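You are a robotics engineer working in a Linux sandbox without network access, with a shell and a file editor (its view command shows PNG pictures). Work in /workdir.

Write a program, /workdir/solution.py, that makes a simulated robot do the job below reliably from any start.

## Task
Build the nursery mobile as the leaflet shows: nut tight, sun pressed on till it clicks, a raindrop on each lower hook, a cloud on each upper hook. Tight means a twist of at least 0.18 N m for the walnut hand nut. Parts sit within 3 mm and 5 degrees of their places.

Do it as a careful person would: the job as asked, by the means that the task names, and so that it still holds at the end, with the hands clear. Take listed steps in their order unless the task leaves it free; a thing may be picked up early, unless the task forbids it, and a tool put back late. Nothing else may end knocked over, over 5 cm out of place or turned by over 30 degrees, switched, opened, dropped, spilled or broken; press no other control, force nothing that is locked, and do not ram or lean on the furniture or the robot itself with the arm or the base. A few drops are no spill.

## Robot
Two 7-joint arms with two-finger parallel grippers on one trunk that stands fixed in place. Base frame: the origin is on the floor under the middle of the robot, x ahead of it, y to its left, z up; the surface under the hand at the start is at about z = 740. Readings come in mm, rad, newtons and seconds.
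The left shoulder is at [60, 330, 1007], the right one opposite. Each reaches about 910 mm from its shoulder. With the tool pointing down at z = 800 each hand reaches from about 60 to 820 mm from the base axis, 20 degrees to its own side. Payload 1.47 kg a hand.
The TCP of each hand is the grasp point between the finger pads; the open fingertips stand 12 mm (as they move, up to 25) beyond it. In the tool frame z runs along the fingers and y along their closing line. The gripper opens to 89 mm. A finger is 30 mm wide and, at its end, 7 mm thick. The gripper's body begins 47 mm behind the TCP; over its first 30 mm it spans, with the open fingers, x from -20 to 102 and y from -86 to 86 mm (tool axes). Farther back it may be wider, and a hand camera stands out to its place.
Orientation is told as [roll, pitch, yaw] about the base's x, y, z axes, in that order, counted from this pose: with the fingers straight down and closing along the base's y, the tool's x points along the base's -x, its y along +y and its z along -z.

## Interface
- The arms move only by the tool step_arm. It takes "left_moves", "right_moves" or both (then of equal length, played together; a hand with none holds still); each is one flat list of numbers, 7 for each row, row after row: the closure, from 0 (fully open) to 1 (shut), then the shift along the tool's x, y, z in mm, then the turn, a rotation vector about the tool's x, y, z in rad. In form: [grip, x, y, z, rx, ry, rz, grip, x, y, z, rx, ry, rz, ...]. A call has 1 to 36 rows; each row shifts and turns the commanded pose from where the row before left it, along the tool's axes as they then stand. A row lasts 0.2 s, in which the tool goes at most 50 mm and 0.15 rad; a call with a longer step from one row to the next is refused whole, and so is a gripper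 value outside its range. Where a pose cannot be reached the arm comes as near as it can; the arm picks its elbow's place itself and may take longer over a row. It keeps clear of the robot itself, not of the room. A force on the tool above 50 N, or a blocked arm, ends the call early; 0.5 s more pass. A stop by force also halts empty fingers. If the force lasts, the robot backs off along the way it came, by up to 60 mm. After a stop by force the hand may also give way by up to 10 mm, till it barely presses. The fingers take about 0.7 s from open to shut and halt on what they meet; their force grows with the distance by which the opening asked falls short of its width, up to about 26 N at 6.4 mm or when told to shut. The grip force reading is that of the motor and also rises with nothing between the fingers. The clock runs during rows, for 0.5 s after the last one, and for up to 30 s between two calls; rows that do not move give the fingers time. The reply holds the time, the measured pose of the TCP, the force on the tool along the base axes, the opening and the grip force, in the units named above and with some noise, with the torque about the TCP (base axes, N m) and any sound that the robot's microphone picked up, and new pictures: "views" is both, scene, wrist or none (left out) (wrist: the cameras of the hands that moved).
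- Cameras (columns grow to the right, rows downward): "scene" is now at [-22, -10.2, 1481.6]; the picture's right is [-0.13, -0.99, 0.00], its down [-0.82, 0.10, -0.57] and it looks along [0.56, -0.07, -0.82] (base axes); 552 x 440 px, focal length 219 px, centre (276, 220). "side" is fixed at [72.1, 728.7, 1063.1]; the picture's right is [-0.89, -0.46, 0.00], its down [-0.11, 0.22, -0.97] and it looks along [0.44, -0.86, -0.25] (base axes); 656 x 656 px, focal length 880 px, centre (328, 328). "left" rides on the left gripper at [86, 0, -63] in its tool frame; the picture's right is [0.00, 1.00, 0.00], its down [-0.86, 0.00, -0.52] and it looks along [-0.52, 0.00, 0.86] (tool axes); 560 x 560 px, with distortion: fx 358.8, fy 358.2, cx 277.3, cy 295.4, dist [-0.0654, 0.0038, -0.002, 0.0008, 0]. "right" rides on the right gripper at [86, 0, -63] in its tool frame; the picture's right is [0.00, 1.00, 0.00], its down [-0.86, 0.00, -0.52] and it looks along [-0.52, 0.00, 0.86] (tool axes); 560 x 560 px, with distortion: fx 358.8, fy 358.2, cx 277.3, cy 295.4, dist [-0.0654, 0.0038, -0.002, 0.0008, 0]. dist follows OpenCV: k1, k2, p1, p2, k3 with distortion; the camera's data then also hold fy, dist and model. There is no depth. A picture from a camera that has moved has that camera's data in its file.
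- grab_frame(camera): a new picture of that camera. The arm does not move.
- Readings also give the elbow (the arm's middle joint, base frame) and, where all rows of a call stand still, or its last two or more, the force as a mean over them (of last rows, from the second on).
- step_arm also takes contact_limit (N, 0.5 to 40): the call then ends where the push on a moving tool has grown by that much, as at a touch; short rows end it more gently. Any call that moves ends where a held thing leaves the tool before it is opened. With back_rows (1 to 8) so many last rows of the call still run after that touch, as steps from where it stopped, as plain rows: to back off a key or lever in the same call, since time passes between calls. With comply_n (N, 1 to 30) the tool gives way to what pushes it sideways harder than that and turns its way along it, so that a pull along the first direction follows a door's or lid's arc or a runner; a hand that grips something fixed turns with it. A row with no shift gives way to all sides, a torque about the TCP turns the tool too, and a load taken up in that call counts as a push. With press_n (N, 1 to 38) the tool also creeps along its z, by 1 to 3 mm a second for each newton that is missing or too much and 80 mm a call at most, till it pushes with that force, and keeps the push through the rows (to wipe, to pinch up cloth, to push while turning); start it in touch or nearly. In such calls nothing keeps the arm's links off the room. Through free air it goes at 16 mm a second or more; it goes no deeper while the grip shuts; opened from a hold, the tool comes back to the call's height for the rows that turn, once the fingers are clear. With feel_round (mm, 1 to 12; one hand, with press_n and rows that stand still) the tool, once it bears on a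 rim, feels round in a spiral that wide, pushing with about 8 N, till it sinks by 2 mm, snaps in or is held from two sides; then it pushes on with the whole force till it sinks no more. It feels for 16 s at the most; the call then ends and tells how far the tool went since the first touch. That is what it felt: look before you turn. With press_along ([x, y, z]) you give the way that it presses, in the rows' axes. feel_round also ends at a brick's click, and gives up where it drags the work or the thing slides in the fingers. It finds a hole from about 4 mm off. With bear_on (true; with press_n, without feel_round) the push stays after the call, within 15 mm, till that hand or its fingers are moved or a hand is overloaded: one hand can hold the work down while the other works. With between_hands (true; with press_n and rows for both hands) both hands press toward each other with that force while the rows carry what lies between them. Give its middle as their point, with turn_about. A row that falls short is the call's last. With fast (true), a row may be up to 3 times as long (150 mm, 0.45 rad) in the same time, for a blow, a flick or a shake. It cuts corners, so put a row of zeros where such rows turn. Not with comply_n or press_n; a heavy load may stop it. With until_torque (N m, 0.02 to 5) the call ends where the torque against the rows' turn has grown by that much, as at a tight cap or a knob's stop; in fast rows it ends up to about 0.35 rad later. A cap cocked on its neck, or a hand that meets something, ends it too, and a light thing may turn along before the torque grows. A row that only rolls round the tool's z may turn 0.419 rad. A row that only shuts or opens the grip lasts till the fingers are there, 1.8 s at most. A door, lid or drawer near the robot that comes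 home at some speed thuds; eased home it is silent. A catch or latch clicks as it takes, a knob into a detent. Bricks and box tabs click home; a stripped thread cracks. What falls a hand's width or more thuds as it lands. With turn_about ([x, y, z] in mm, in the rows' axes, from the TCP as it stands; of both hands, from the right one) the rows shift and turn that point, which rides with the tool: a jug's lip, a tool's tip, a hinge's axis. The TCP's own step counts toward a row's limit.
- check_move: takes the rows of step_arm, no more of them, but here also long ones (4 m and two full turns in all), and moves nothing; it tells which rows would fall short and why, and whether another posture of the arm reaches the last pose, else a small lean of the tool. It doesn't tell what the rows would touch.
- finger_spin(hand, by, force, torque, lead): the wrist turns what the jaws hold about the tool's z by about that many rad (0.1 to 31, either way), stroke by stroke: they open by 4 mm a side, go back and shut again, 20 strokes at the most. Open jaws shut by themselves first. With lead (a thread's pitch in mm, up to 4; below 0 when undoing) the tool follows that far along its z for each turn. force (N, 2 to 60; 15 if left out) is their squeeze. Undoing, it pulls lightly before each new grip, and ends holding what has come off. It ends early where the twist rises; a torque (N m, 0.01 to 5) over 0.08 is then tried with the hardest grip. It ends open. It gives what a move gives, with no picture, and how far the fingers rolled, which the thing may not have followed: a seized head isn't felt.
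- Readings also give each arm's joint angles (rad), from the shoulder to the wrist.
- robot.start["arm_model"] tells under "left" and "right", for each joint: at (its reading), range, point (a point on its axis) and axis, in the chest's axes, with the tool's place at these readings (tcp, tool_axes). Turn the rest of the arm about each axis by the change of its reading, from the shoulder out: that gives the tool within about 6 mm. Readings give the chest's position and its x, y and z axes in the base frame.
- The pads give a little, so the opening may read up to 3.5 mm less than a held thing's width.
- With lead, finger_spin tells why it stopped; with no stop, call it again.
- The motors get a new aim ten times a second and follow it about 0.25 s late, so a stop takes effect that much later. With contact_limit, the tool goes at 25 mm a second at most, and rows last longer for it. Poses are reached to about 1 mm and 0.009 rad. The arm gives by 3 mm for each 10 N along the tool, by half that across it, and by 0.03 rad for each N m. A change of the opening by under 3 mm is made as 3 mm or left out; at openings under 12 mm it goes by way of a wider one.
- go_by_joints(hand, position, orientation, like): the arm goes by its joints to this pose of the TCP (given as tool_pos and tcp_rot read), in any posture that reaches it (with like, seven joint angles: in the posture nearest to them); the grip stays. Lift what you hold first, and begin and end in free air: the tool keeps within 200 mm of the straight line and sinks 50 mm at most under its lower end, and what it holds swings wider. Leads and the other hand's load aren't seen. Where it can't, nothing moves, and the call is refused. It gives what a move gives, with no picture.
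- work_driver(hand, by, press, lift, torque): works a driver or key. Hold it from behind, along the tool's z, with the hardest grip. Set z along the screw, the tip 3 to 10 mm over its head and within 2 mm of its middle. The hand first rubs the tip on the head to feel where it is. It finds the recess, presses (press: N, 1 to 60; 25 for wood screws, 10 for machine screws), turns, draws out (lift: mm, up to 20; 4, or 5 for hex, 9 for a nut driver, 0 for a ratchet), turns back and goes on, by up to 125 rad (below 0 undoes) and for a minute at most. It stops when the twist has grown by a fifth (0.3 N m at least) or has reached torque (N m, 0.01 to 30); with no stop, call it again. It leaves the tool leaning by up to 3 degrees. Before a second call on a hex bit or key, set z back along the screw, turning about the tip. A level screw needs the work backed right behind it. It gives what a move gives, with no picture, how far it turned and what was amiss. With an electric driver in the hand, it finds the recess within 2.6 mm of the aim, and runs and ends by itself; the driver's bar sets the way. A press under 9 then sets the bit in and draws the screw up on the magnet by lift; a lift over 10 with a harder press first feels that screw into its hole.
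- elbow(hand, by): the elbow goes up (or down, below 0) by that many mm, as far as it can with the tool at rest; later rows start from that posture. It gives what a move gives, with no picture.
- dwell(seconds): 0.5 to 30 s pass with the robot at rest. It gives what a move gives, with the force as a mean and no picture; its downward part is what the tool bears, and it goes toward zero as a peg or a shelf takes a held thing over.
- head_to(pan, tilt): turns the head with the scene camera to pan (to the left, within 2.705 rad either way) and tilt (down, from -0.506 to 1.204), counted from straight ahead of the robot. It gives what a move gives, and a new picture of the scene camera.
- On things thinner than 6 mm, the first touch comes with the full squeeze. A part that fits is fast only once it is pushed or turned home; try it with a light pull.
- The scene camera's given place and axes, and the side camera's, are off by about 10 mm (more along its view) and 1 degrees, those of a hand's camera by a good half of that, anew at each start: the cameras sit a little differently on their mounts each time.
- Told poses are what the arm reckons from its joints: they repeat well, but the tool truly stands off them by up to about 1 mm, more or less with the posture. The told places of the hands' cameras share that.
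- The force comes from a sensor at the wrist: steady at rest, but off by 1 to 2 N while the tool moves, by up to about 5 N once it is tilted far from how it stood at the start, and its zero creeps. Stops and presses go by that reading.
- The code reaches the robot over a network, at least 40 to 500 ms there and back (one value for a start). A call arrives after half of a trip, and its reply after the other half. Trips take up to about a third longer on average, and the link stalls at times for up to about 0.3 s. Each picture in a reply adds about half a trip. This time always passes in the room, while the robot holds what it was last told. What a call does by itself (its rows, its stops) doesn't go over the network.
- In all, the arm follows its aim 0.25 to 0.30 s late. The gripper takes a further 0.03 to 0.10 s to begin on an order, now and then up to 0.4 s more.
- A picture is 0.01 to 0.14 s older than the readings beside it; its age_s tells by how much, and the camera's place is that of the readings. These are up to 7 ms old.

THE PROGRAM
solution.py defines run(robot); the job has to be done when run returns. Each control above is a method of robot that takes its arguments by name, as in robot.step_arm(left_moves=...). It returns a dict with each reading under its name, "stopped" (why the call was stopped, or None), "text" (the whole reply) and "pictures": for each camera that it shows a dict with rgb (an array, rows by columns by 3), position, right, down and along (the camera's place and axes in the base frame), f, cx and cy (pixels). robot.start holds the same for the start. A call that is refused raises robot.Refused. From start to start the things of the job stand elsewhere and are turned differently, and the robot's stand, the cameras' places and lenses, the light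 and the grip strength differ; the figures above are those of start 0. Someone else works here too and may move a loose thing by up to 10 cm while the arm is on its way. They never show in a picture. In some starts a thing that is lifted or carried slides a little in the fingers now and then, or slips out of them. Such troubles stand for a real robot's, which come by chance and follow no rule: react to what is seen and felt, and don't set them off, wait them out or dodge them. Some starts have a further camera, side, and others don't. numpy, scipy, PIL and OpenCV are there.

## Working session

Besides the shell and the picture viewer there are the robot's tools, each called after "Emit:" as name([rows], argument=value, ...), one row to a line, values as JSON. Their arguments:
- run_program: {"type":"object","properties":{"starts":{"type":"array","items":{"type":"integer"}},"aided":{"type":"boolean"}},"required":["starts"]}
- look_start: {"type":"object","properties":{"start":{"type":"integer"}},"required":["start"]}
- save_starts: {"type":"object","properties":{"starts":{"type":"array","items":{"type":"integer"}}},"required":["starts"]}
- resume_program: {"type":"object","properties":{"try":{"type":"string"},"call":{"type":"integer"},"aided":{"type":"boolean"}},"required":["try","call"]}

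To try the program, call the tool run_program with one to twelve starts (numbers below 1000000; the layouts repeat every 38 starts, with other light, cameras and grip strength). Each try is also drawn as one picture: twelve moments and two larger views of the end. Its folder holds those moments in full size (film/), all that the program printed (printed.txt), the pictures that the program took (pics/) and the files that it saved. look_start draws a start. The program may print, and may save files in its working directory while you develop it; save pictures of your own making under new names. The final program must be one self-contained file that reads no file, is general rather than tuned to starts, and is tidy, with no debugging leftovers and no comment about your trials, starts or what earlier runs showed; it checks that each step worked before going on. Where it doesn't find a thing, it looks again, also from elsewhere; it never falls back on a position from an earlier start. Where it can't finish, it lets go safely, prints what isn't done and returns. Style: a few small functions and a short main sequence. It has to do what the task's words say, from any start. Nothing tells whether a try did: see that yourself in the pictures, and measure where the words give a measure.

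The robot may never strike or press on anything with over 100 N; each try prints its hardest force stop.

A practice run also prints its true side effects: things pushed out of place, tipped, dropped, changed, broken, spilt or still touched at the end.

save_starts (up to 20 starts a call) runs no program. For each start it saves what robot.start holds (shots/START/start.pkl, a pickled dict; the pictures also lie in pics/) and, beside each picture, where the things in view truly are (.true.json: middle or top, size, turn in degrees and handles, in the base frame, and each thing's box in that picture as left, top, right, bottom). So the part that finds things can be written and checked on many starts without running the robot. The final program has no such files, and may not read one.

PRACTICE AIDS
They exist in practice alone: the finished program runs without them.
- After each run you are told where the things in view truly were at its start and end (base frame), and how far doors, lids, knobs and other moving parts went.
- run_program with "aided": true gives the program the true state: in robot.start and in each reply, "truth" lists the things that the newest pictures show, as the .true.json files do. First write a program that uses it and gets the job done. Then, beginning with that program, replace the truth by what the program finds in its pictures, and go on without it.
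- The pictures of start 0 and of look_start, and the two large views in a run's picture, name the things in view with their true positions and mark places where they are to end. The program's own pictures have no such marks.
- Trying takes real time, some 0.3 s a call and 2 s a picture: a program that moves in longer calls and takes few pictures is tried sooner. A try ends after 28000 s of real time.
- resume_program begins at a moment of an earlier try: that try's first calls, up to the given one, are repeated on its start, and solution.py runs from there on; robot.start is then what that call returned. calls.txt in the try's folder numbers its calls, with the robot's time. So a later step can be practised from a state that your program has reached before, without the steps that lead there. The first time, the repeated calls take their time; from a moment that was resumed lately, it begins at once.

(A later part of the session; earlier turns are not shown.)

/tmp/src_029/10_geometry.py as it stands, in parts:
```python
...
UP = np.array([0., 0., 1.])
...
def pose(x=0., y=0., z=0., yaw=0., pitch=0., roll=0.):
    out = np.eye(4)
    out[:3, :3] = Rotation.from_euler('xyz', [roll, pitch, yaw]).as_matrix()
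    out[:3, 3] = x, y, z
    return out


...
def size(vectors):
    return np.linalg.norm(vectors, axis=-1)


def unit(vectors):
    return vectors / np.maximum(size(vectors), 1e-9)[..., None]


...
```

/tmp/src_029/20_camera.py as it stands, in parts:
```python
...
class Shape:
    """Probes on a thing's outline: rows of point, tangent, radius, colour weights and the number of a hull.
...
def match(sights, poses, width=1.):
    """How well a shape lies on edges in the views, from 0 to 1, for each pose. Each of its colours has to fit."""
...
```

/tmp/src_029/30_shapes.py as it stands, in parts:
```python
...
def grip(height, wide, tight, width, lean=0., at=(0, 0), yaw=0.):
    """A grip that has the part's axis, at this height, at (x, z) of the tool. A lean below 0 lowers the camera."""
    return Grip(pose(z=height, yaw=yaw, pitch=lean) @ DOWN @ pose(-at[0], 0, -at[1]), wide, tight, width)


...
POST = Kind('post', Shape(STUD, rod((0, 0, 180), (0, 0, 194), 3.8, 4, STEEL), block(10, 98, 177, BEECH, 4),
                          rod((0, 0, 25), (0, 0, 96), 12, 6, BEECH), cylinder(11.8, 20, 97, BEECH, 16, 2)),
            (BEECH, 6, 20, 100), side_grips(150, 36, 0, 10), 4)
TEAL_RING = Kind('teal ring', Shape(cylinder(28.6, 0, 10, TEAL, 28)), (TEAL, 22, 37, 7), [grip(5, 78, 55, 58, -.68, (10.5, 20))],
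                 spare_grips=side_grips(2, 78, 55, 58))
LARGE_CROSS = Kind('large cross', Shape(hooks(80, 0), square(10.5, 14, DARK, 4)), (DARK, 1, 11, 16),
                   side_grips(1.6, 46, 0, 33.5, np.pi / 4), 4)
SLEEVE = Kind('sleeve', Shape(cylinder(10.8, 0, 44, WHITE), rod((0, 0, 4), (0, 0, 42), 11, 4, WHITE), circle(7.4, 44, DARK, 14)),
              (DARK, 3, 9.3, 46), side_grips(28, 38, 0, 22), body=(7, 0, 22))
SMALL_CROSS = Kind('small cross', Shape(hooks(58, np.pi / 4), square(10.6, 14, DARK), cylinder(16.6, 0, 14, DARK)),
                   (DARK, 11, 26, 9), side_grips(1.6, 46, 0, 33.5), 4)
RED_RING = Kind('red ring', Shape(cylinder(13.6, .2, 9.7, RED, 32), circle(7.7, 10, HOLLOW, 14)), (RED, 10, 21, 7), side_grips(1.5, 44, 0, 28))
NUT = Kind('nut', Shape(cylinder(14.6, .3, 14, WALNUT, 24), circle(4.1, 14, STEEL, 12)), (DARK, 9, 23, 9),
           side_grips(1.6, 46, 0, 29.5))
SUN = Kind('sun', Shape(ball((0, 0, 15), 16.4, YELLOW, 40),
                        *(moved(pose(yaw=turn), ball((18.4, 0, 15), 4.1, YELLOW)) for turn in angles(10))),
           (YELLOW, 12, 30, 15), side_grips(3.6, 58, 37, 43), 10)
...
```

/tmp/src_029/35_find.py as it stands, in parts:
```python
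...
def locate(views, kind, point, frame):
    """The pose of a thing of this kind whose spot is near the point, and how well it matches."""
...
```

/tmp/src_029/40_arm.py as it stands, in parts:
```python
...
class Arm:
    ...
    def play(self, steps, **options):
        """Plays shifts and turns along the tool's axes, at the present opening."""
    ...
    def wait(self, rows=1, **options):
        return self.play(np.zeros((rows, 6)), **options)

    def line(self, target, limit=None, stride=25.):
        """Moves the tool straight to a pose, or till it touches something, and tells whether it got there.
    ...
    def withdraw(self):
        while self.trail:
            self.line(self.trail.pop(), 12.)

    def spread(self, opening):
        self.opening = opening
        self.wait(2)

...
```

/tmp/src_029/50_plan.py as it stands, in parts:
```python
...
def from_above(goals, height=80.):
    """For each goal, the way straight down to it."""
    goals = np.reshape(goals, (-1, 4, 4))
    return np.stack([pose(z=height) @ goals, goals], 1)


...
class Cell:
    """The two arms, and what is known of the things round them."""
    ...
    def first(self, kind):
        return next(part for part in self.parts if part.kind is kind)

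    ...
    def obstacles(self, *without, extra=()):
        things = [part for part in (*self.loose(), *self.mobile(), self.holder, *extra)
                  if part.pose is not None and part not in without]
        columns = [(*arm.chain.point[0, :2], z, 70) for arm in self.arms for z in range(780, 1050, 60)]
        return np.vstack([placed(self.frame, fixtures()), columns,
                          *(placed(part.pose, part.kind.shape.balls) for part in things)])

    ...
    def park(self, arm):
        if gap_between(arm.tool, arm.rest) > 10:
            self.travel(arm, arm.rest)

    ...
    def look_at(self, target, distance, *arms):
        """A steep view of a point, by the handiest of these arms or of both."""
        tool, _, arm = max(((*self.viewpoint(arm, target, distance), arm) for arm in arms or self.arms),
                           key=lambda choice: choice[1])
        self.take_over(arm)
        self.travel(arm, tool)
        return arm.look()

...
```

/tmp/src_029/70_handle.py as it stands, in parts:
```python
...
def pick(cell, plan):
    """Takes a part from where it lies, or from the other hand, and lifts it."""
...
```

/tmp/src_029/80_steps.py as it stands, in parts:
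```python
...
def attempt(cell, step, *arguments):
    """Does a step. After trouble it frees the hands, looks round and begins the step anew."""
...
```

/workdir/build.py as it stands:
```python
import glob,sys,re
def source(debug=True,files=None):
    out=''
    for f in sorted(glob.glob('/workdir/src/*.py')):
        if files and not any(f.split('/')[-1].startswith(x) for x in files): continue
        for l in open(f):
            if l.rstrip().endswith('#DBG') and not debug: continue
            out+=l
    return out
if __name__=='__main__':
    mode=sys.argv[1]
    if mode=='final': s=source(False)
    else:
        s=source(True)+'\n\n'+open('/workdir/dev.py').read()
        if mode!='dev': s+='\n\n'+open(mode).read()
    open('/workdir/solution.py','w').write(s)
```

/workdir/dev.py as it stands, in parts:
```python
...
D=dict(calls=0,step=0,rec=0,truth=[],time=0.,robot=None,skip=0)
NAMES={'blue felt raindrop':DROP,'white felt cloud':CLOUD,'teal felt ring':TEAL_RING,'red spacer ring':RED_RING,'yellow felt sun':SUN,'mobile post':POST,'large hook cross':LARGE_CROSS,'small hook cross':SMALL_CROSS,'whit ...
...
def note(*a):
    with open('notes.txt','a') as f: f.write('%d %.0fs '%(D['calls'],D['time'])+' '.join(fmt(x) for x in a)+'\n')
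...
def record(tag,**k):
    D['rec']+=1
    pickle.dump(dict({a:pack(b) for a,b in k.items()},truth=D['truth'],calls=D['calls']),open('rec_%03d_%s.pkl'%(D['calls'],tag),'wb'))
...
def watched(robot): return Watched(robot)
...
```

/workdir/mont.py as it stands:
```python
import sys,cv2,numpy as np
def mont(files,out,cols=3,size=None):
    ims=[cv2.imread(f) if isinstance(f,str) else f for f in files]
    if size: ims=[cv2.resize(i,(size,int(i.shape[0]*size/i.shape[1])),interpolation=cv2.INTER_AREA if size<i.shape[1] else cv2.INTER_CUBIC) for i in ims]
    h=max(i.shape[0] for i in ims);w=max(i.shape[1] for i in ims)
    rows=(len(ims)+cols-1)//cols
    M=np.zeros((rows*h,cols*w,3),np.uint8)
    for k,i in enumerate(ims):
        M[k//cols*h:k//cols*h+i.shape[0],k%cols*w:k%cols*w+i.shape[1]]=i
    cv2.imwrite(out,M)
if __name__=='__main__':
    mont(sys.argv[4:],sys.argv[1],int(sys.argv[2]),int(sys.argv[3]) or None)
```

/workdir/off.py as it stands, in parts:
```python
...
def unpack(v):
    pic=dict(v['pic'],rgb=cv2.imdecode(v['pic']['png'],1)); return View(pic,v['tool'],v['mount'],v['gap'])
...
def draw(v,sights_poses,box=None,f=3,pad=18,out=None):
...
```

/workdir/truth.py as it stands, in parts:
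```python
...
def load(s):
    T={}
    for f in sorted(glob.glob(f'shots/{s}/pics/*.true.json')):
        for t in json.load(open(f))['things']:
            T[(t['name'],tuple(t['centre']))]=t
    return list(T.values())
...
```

View /workdir/v/r1.png

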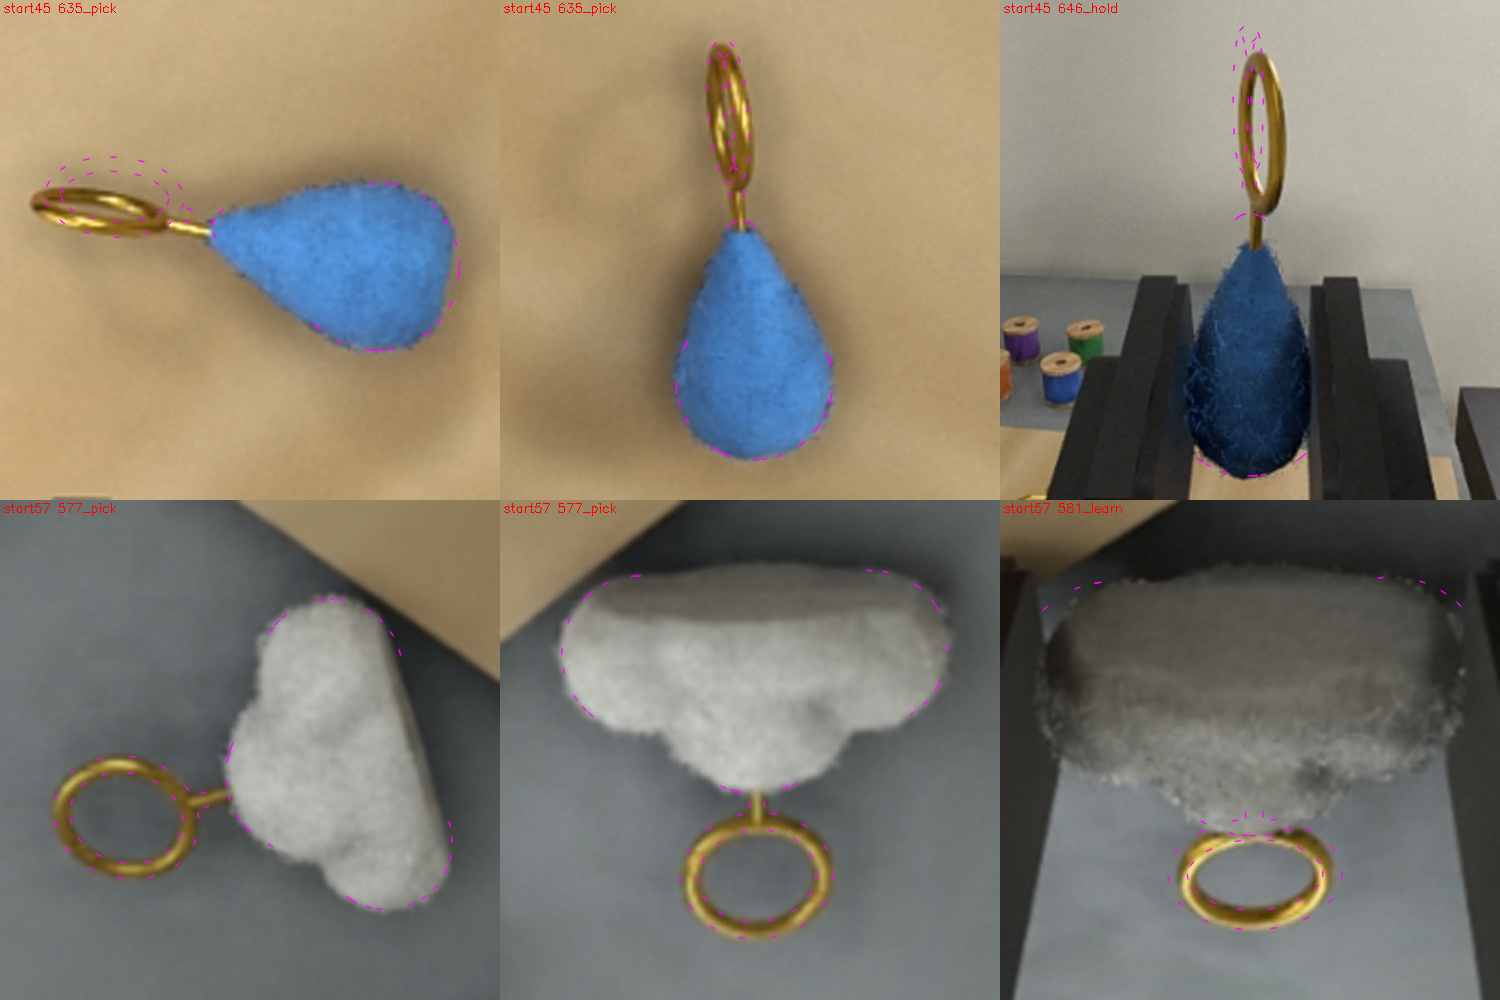

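```bash
cd /workdir; export OMP_NUM_THREADS=1; python - <<'E'
from off import *
ims=[]
for f in ['runs/029_start57/rec_581_learn.pkl','runs/029_start57/rec_585_hold.pkl','runs/029_start45/rec_639_learn.pkl']:
    r=pickle.load(open(f,'rb'))
    v=unpack(r['view'])
    ims.append(draw(v,[(Shape(r['shape']),r['firm'])],box=(0,0,560,560),f=1))
cv2.imwrite('v/a.png',np.hstack(ims))
E
F='identify\|POSTURE\|^[0-9]* [0-9]*s    '; grep -v "$F" runs/029_start57/notes.txt | tail -12 | cut -c1-170;  grep -v "$F" runs/029_start0/notes.txt | awk '$1>=486 && $1<=545' | cut -c1-170; grep -v "$F" runs/029_start58/notes.txt | awk '$1>=440 && $1<=530' | cut -c1-170
```

```text
570 1408s pick raindrop right [457.9 -72.9 756.9] worth -3.73 grip body
570 1408s TROUBLE there is no room to take the raindrop
570 1408s GAVE UP there is no room to take the raindrop
570 1408s === STEP 19 hang cloud 3
570 1408s pick cloud right [ 538.5 -274.2 750.9] worth 15.02 grip body
577 1452s   seen 0.89 [ 538.2 -274.2 751.3] [-0.4 0.  0.4 -0.1 2.1 0. ] TRUE e[0.5 0.8 0.5] yaw -0 tilt 90/90
580 1460s   shut 42.30 [0.5 0.2 0.6] [ 0. -0.  0.4 0. -0.1 -0. ]
581 1462s STOP step_arm stopped in row 1 (right hand): the held thing left the tool; the commanded pose is now the measured one
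581 1462s   learn 0.67 0.74 [ 1.2 0.  0.  0.  0. -0. ] TRUE e[1.2 1.4 0.8] yaw -0 tilt 89/90
585 1471s hold cloud 40.70 0.02 slid 0.04 [-0.5 0. -2.  0.  0. -0. ] TRUE e[-251.3  61.3 263.6] yaw 57 tilt 0/0
585 1471s TROUBLE the cloud is not in the hand
603 1502s === CAPPED cpu 165
486 1054s pick raindrop right [ 327.8 -344.2 753.3] worth 15.06 grip body
492 1067s   seen 0.88 [ 328.3 -344.1 754.2] [0.6 0.1 0.9 0.1 2.3 0. ] TRUE e[-0.  0.5 0.4] yaw -1 tilt 100/101
495 1074s STOP step_arm stopped in row 2 (right hand): the held thing left the tool; the commanded pose is now the measured one
495 1074s   shut 20.60 [ 0. -0.7 0.4] [-0.  0. -0.3 0.  0.1 0. ]
496 1074s   learn 0.78 0.82 [-1.6 0.3 -0.  0. -0.1 -0. ] TRUE e[-0.  0. -0.5] yaw -2 tilt 100/100
501 1085s hold raindrop 19.60 0.45 slid 0.49 [-0.4 0.3 0.8 -0. -0.6 -0. ] TRUE e[1.1 0.1 1.6] yaw 4 tilt 0/4
501 1085s pick raindrop left [ 300.   0. 1009.6] worth 14.93 grip 2
507 1094s   seen 0.55 [ 298.9  -1.4 1008.5] [-1.1 -1.5 -1.1 -0.2 -0.6 -3. ] TRUE e[-0.4 -0.2 0.5] yaw 1 tilt 1/4
510 1100s   shut 2.40 [0.9 0.2 0.6] [ 0.8 0.  0.5 -0. -0.1 -0. ]
514 1109s   learn 0.72 0.80 [ 0.6 -0.2 0.  0.1 -0. -0. ] TRUE e[ 0.4 -0. -1. ] yaw -0 tilt 1/4
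518 1117s hold raindrop 2.40 0.87 slid 0.88 [-0.  0.1 -0.6 -0.1 -0.7 0. ] TRUE e[ 0.8 -0.7 -0.6] yaw -0 tilt 3/5
518 1117s track large cross 0.82 [461.3 -10. 849. ] [ 0.1 0.1 0. -0. -0.  0.4]
525 1128s confirm raindrop 0.66 [ 1.2 0.4 0.1 -0.2 -0.6 -0.3] TRUE e[-0.7 -0.8 -0.5] yaw 0 tilt 0/1
525 1128s === STEP 17 hang raindrop 3
525 1128s pick raindrop right [ 445.4 -244.1 746.4] worth 14.93 grip 2
529 1134s   seen 0.85 [ 446.3 -246.5 746.4] [ 1. -2.4 0. -0.  0. -1. ] TRUE e[ 0.3 0.5 -0.6] yaw -0 tilt 0/0
532 1140s   shut 2.40 [-0.2 -0.7 0.6] [ 0.2 -0.  0.3 0. -0.1 0. ]
533 1141s   learn 0.85 0.88 [-0.3 -0.2 -0.  0.1 0. -0. ] TRUE e[-0.8 0.9 -0.6] yaw -0 tilt 0/0
536 1149s hold raindrop 2.40 0.88 slid 0.88 [-0.1 -0.  0. -0. -0.3 -0. ] TRUE e[ 0.2 -0.6 -0.7] yaw 0 tilt 3/3
536 1149s track large cross 0.81 [462.2 -10.1 848.8] [ 0.9 -0.1 -0.2 0. -0. -0.1]
543 1158s confirm raindrop 0.66 [-2.  0.8 0.2 0.9 0.8 -1.3] TRUE e[ 1.2 -0.5 -0.5] yaw 1 tilt 0/1
543 1158s === STEP 18 hang raindrop 2
543 1158s aside cloud [ 356.5 -164.7 746.6] -0.45 None
543 1158s aside cloud [329.3 -20.9 747. ] -0.45 None
543 1158s pick raindrop right [355.5 -88. 757. ] worth -2.45 grip body
543 1158s TROUBLE there is no room to take the raindrop
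440 1009s HEARD snap
440 1009s pressed True [ 622.2  43.9 1003.9] [-1.3 0.5 23.6]
441 1012s === STEP 15 hang raindrop 0
441 1012s pick raindrop right [ 465.8 -269.3 754.4] worth 15.05 grip body
448 1026s   seen 0.87 [ 465.9 -269.4 754.7] [ 0.1 -0.1  0.3 -5.7 -19.1 -4.3] TRUE e[0. 0. 0.] yaw 0 tilt 102/102
450 1031s TROUBLE the right hand was held up
469 1061s pick raindrop right [ 465.9 -269.4 754.7] worth 15.03 grip body
476 1076s   seen 0.86 [ 466. -269.4 754.5] [ 0.1 0. -0.2 -0.3 -0.2 -0. ] TRUE e[ 0.1 0. -0. ] yaw -0 tilt 102/102
479 1082s   shut 19.20 [-1.4 -0.2 0.7] [-0.2 0.  0.2 0. -0.3 -0. ]
480 1082s STOP step_arm stopped in row 1 (right hand): the held thing left the tool; the commanded pose is now the measured one
480 1082s   learn 0.64 0.74 [-0.7 0.1 -0.  0. -0.1 -0. ] TRUE e[-0.  0.2 -0.7] yaw -0 tilt 101/101
485 1093s hold raindrop 19.70 0.62 slid 0.62 [-2.4 -0.  2.7 0. -0.9 -0. ] TRUE e[ 0.  0.5 -0.2] yaw 4 tilt 0/0
485 1093s pick raindrop left [ 300.   0.4 1009.8] worth 14.77 grip 2
491 1103s   seen 0.49 [ 299.1  0. 1010.4] [-1. -0.4 0.6 -1.3 2.7 -3.3] TRUE e[0.6 0.8 0.4] yaw 1 tilt 3/0
494 1110s   shut 2.40 [0.3 0. 0.5] [-0.2 -0. -0.4 -0. -0. -0. ]
498 1119s   learn 0.82 0.84 [ 0.8 0.  0. -0. -0.  0. ] TRUE e[ 1.6 0.9 -0.1] yaw -0 tilt 3/0
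502 1127s hold raindrop 2.40 0.89 slid 0.89 [-0.4 0.1 1. -0.  0.2 0. ] TRUE e[1.3 0.2 0.5] yaw 0 tilt 3/5
502 1127s track large cross 0.81 [619.3 45.8 848.9] [-0.4 0.7 -0.1 0. -0. -4.6]
509 1138s confirm raindrop 0.67 [ 0.8 0.1 0.2 0.8 -0.6 -2.6] TRUE e[-0.9 0.5 -0.5] yaw 2 tilt 0/1
509 1138s === STEP 16 hang raindrop 1
509 1138s pick raindrop right [ 579. -112.6 746.6] worth 14.95 grip 2
513 1146s   seen 0.85 [ 581.5 -111.7 746.7] [ 2.5 0.9 0.  0. -0. -1.9] TRUE e[-0.5 0.3 -0.3] yaw -1 tilt 0/0
516 1152s   shut 2.40 [-1.4 -0.1 1.2] [ 0.3 -0. -0.8 0.  0.4 -0. ]
517 1153s   learn 0.79 0.88 [-0.3 -0.2 -0.  0.1 0. -0. ] TRUE e[-0.9 0.3 -0. ] yaw -1 tilt 0/0
522 1165s hold raindrop 2.40 0.87 slid 0.87 [-0.1 -0.1 0.4 0.  0.1 -0. ] TRUE e[ 0.1 -0.3 0.5] yaw -0 tilt 3/3
522 1165s track large cross 0.81 [619.3 45.1 848.8] [ 0. -0.7 -0.2 0.  0. -0.1]
529 1176s confirm raindrop 0.63 [ 2.5 -1.1 0.1 -0.4 -1.4 0.1] TRUE e[-1.3 0. -0.5] yaw 0 tilt 0/2
529 1176s === STEP 17 hang raindrop 3
529 1176s aside raindrop [449.8 101.4 746.6] 1.74 None
529 1176s aside cloud [429.6 45.4 747. ] 1.74 None
529 1176s aside raindrop [443. -38.4 746.8] 1.74 None
529 1176s pick raindrop left [449.8 101.4 746.6] worth -0.26 grip 4
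529 1176s TROUBLE there is no room to take the raindrop
```

View /workdir/v/a.png

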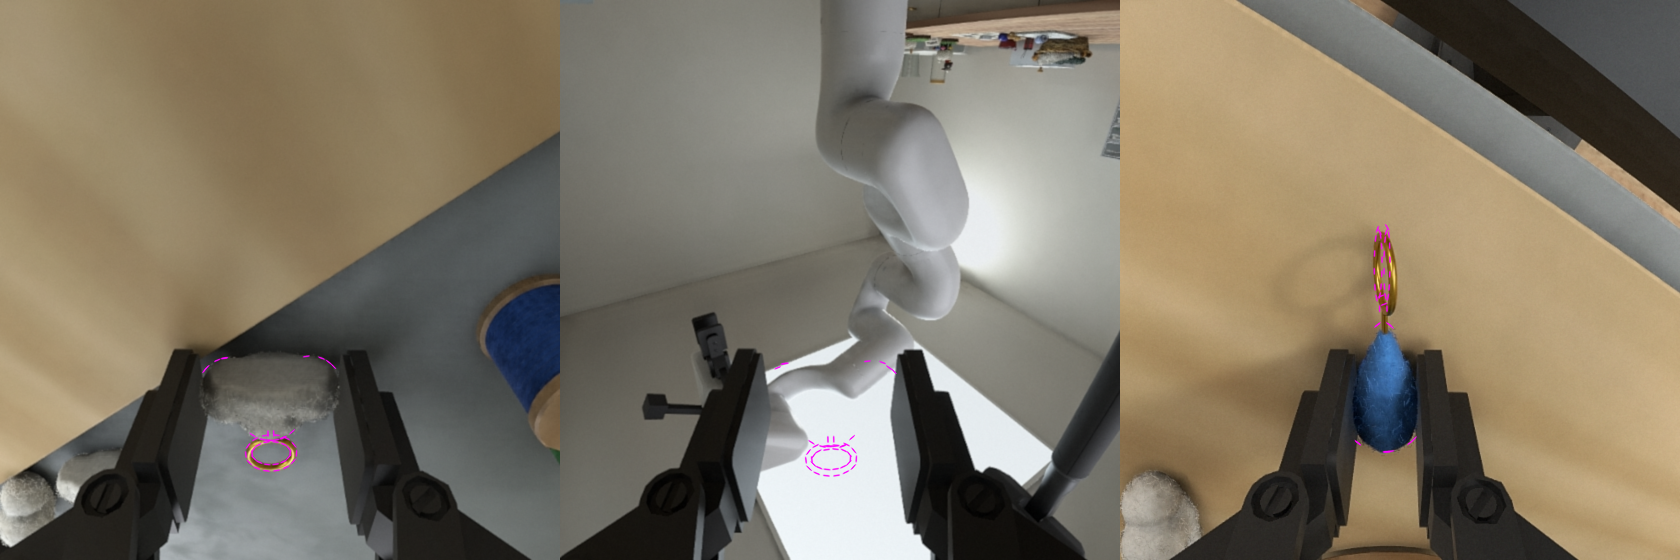

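```bash
cd /workdir; export OMP_NUM_THREADS=1; python - <<'E'
from off import *
ims=[]
for f in ['runs/029_start42/rec_140_track.pkl','runs/029_start41/rec_187_track.pkl']:
    r=pickle.load(open(f,'rb'))
    for v in r['views']:
        v=unpack(v)
        ims.append(draw(v,[(Shape(r['shape']),r['fit'])],out=560,pad=60))
        print(match([(v,Shape(r['shape']))],[r['prior'],r['fit']]))
r=pickle.load(open('runs/029_start42/rec_169_hold.pkl','rb')); ims.append(draw(unpack(r['view']),[(Shape(r['shape']),r['firm'])],box=(0,0,560,560),f=1))
r=pickle.load(open('runs/029_start42/rec_211_confirm.pkl','rb')); ims.append(draw(unpack(r['view']),[(TEAL_RING.shape,r['fit'])],out=560,pad=100))
cv2.imwrite('v/a.png',np.vstack([np.hstack(ims[:3]),np.hstack(ims[3:])]))
E
```

```text
[0.48 0.36]
[0.44 0.63]
[0.18 0.5 ]
[0.3  0.48]
```

View /workdir/v/a.png

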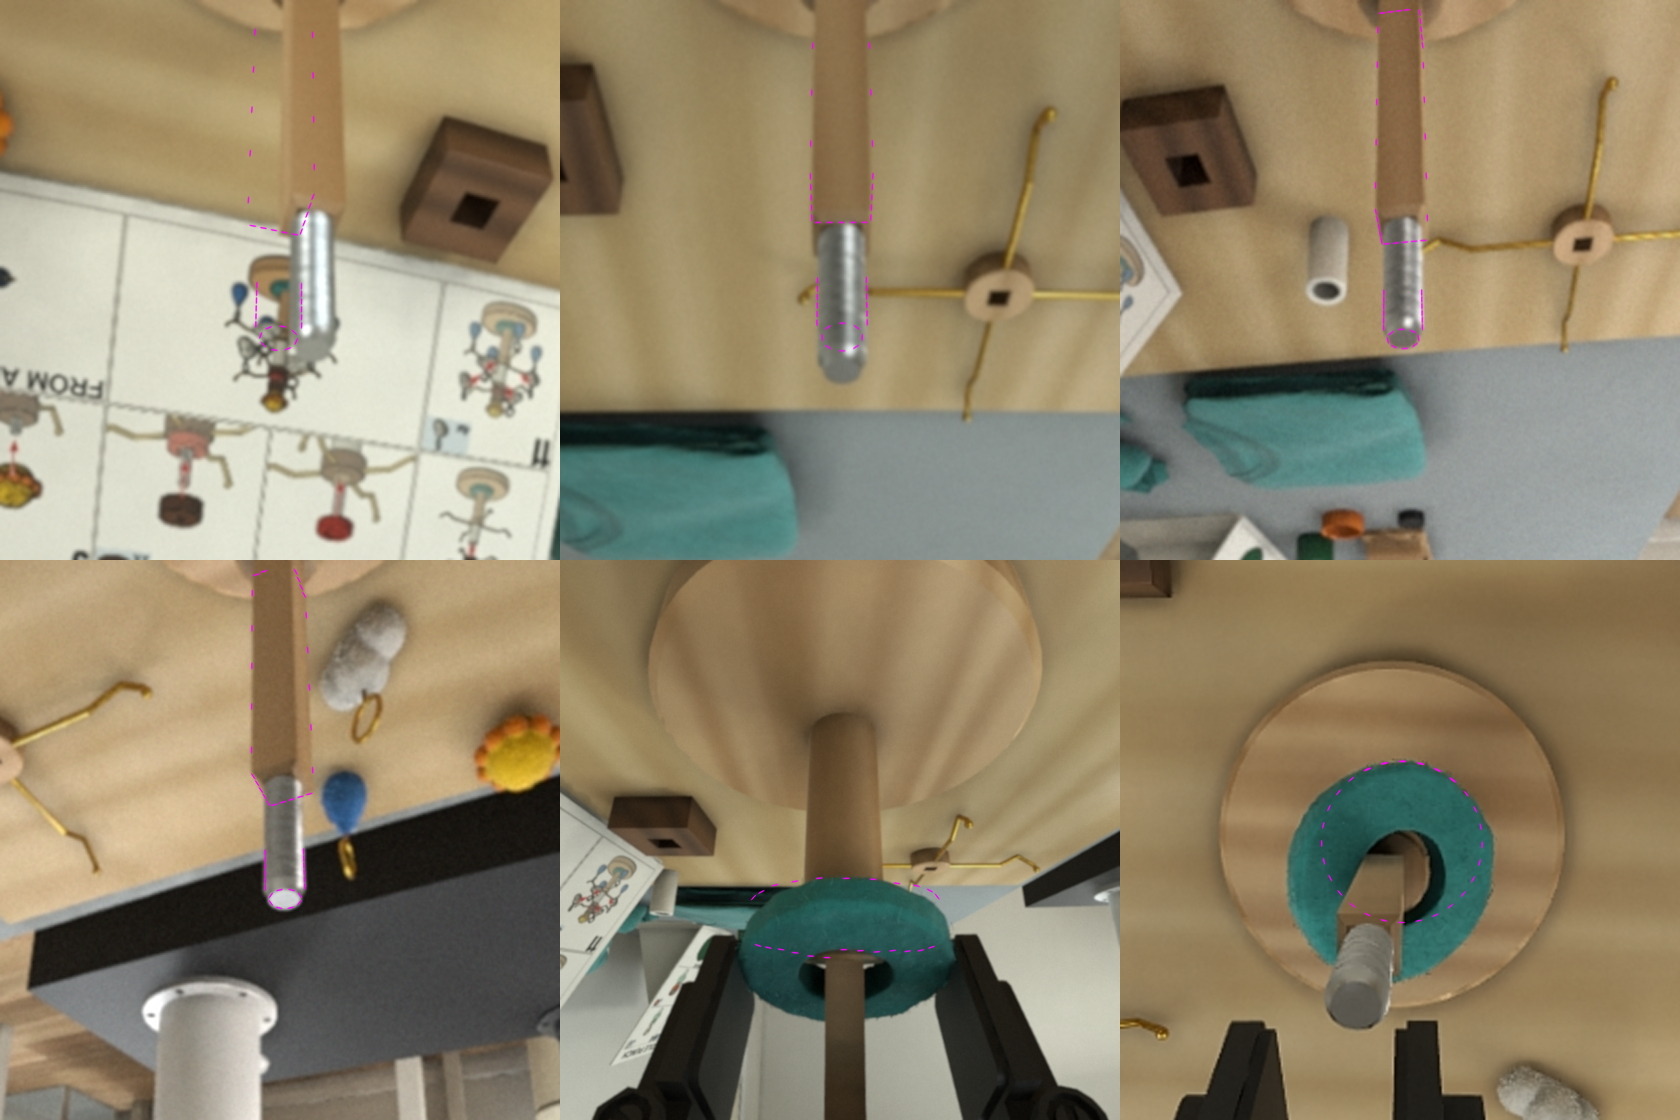

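```bash
cd /workdir
cat > x/drops.py <<'E'
CAP=900
def run(robot):
    robot=watched(robot); cell=Cell(robot)
    rng=np.random.default_rng(int(abs(robot.start['left_tool_pos'][0]*10+robot.start['right_tool_pos'][1]*7)))
    attempt(cell,find_base); attempt(cell,survey)
    for kind in (SUN,NUT,RED_RING,SLEEVE,SMALL_CROSS,LARGE_CROSS,TEAL_RING,POST):
        try:
            part=cell.first(kind)
            plan=cell.plan(part,from_above(cell.base.pose@pose(z=200)),cell.obstacles(part,cell.base),kind.grips+kind.spare_grips)
            pick(cell,plan); arm=plan.arm
            up=rng.choice([-35,0,0,60,130]); way=unit((cell.base.pose[:3,3]-arm.tool[:3,3])*[1,1,0])
            arm.line(pose(z=up)@arm.tool)
            speed=(way*25*(up>0)+UP*15)@arm.tool[:3,:3]
            arm.opening=min(89,arm.grip.width+8)
            before=(arm.tool@arm.hold)[:3,3]
            arm.play(np.tile(np.r_[speed,0,0,0],(3,1)))
            arm.load=None; part.pose=None
            arm.wait(5)
            v=cell.look_at(before*[1,1,0]+[0,0,750],330,arm)
            t=[t for t in D['truth'] if NAMES.get(t['name']) is kind][0]
            note('DROP',kind.name,'from',before,'to',np.array(t['centre']),'tilt',t['tilt'],'moved %.0f'%size(np.array(t['centre'])[:2]-before[:2]))
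            record('dropped',views=[v],frame=cell.frame,kind=kind.name)
            where,q=locate([v],kind,np.array([*t['centre'][:2],750.]),cell.frame)
            if q>.4: part.pose=where
        except Trouble as e:
            note('TROUBLE',e)
            for arm in cell.arms:
                arm.withdraw(); arm.spread(89.); arm.load=None
    left,right=cell.arms
    targets = [(right, 50, -120), (right, 50, -320), (right, -120, -320), (right, -120, -120),
               (left, -120, 60), (left, -100, 230), (left, 80, 230), (left, 50, 40)]
    views=[]
    for arm,x,y in targets:
        with suppress(Trouble):
            views.append(cell.look_at((cell.frame @ pose(x,y))[:3, 3], 330, arm))
    record('after',views=views,frame=cell.frame)
    for arm in cell.arms:
        with suppress(Trouble): cell.park(arm)
E
python build.py x/drops.py
```

```text
(no output)
```

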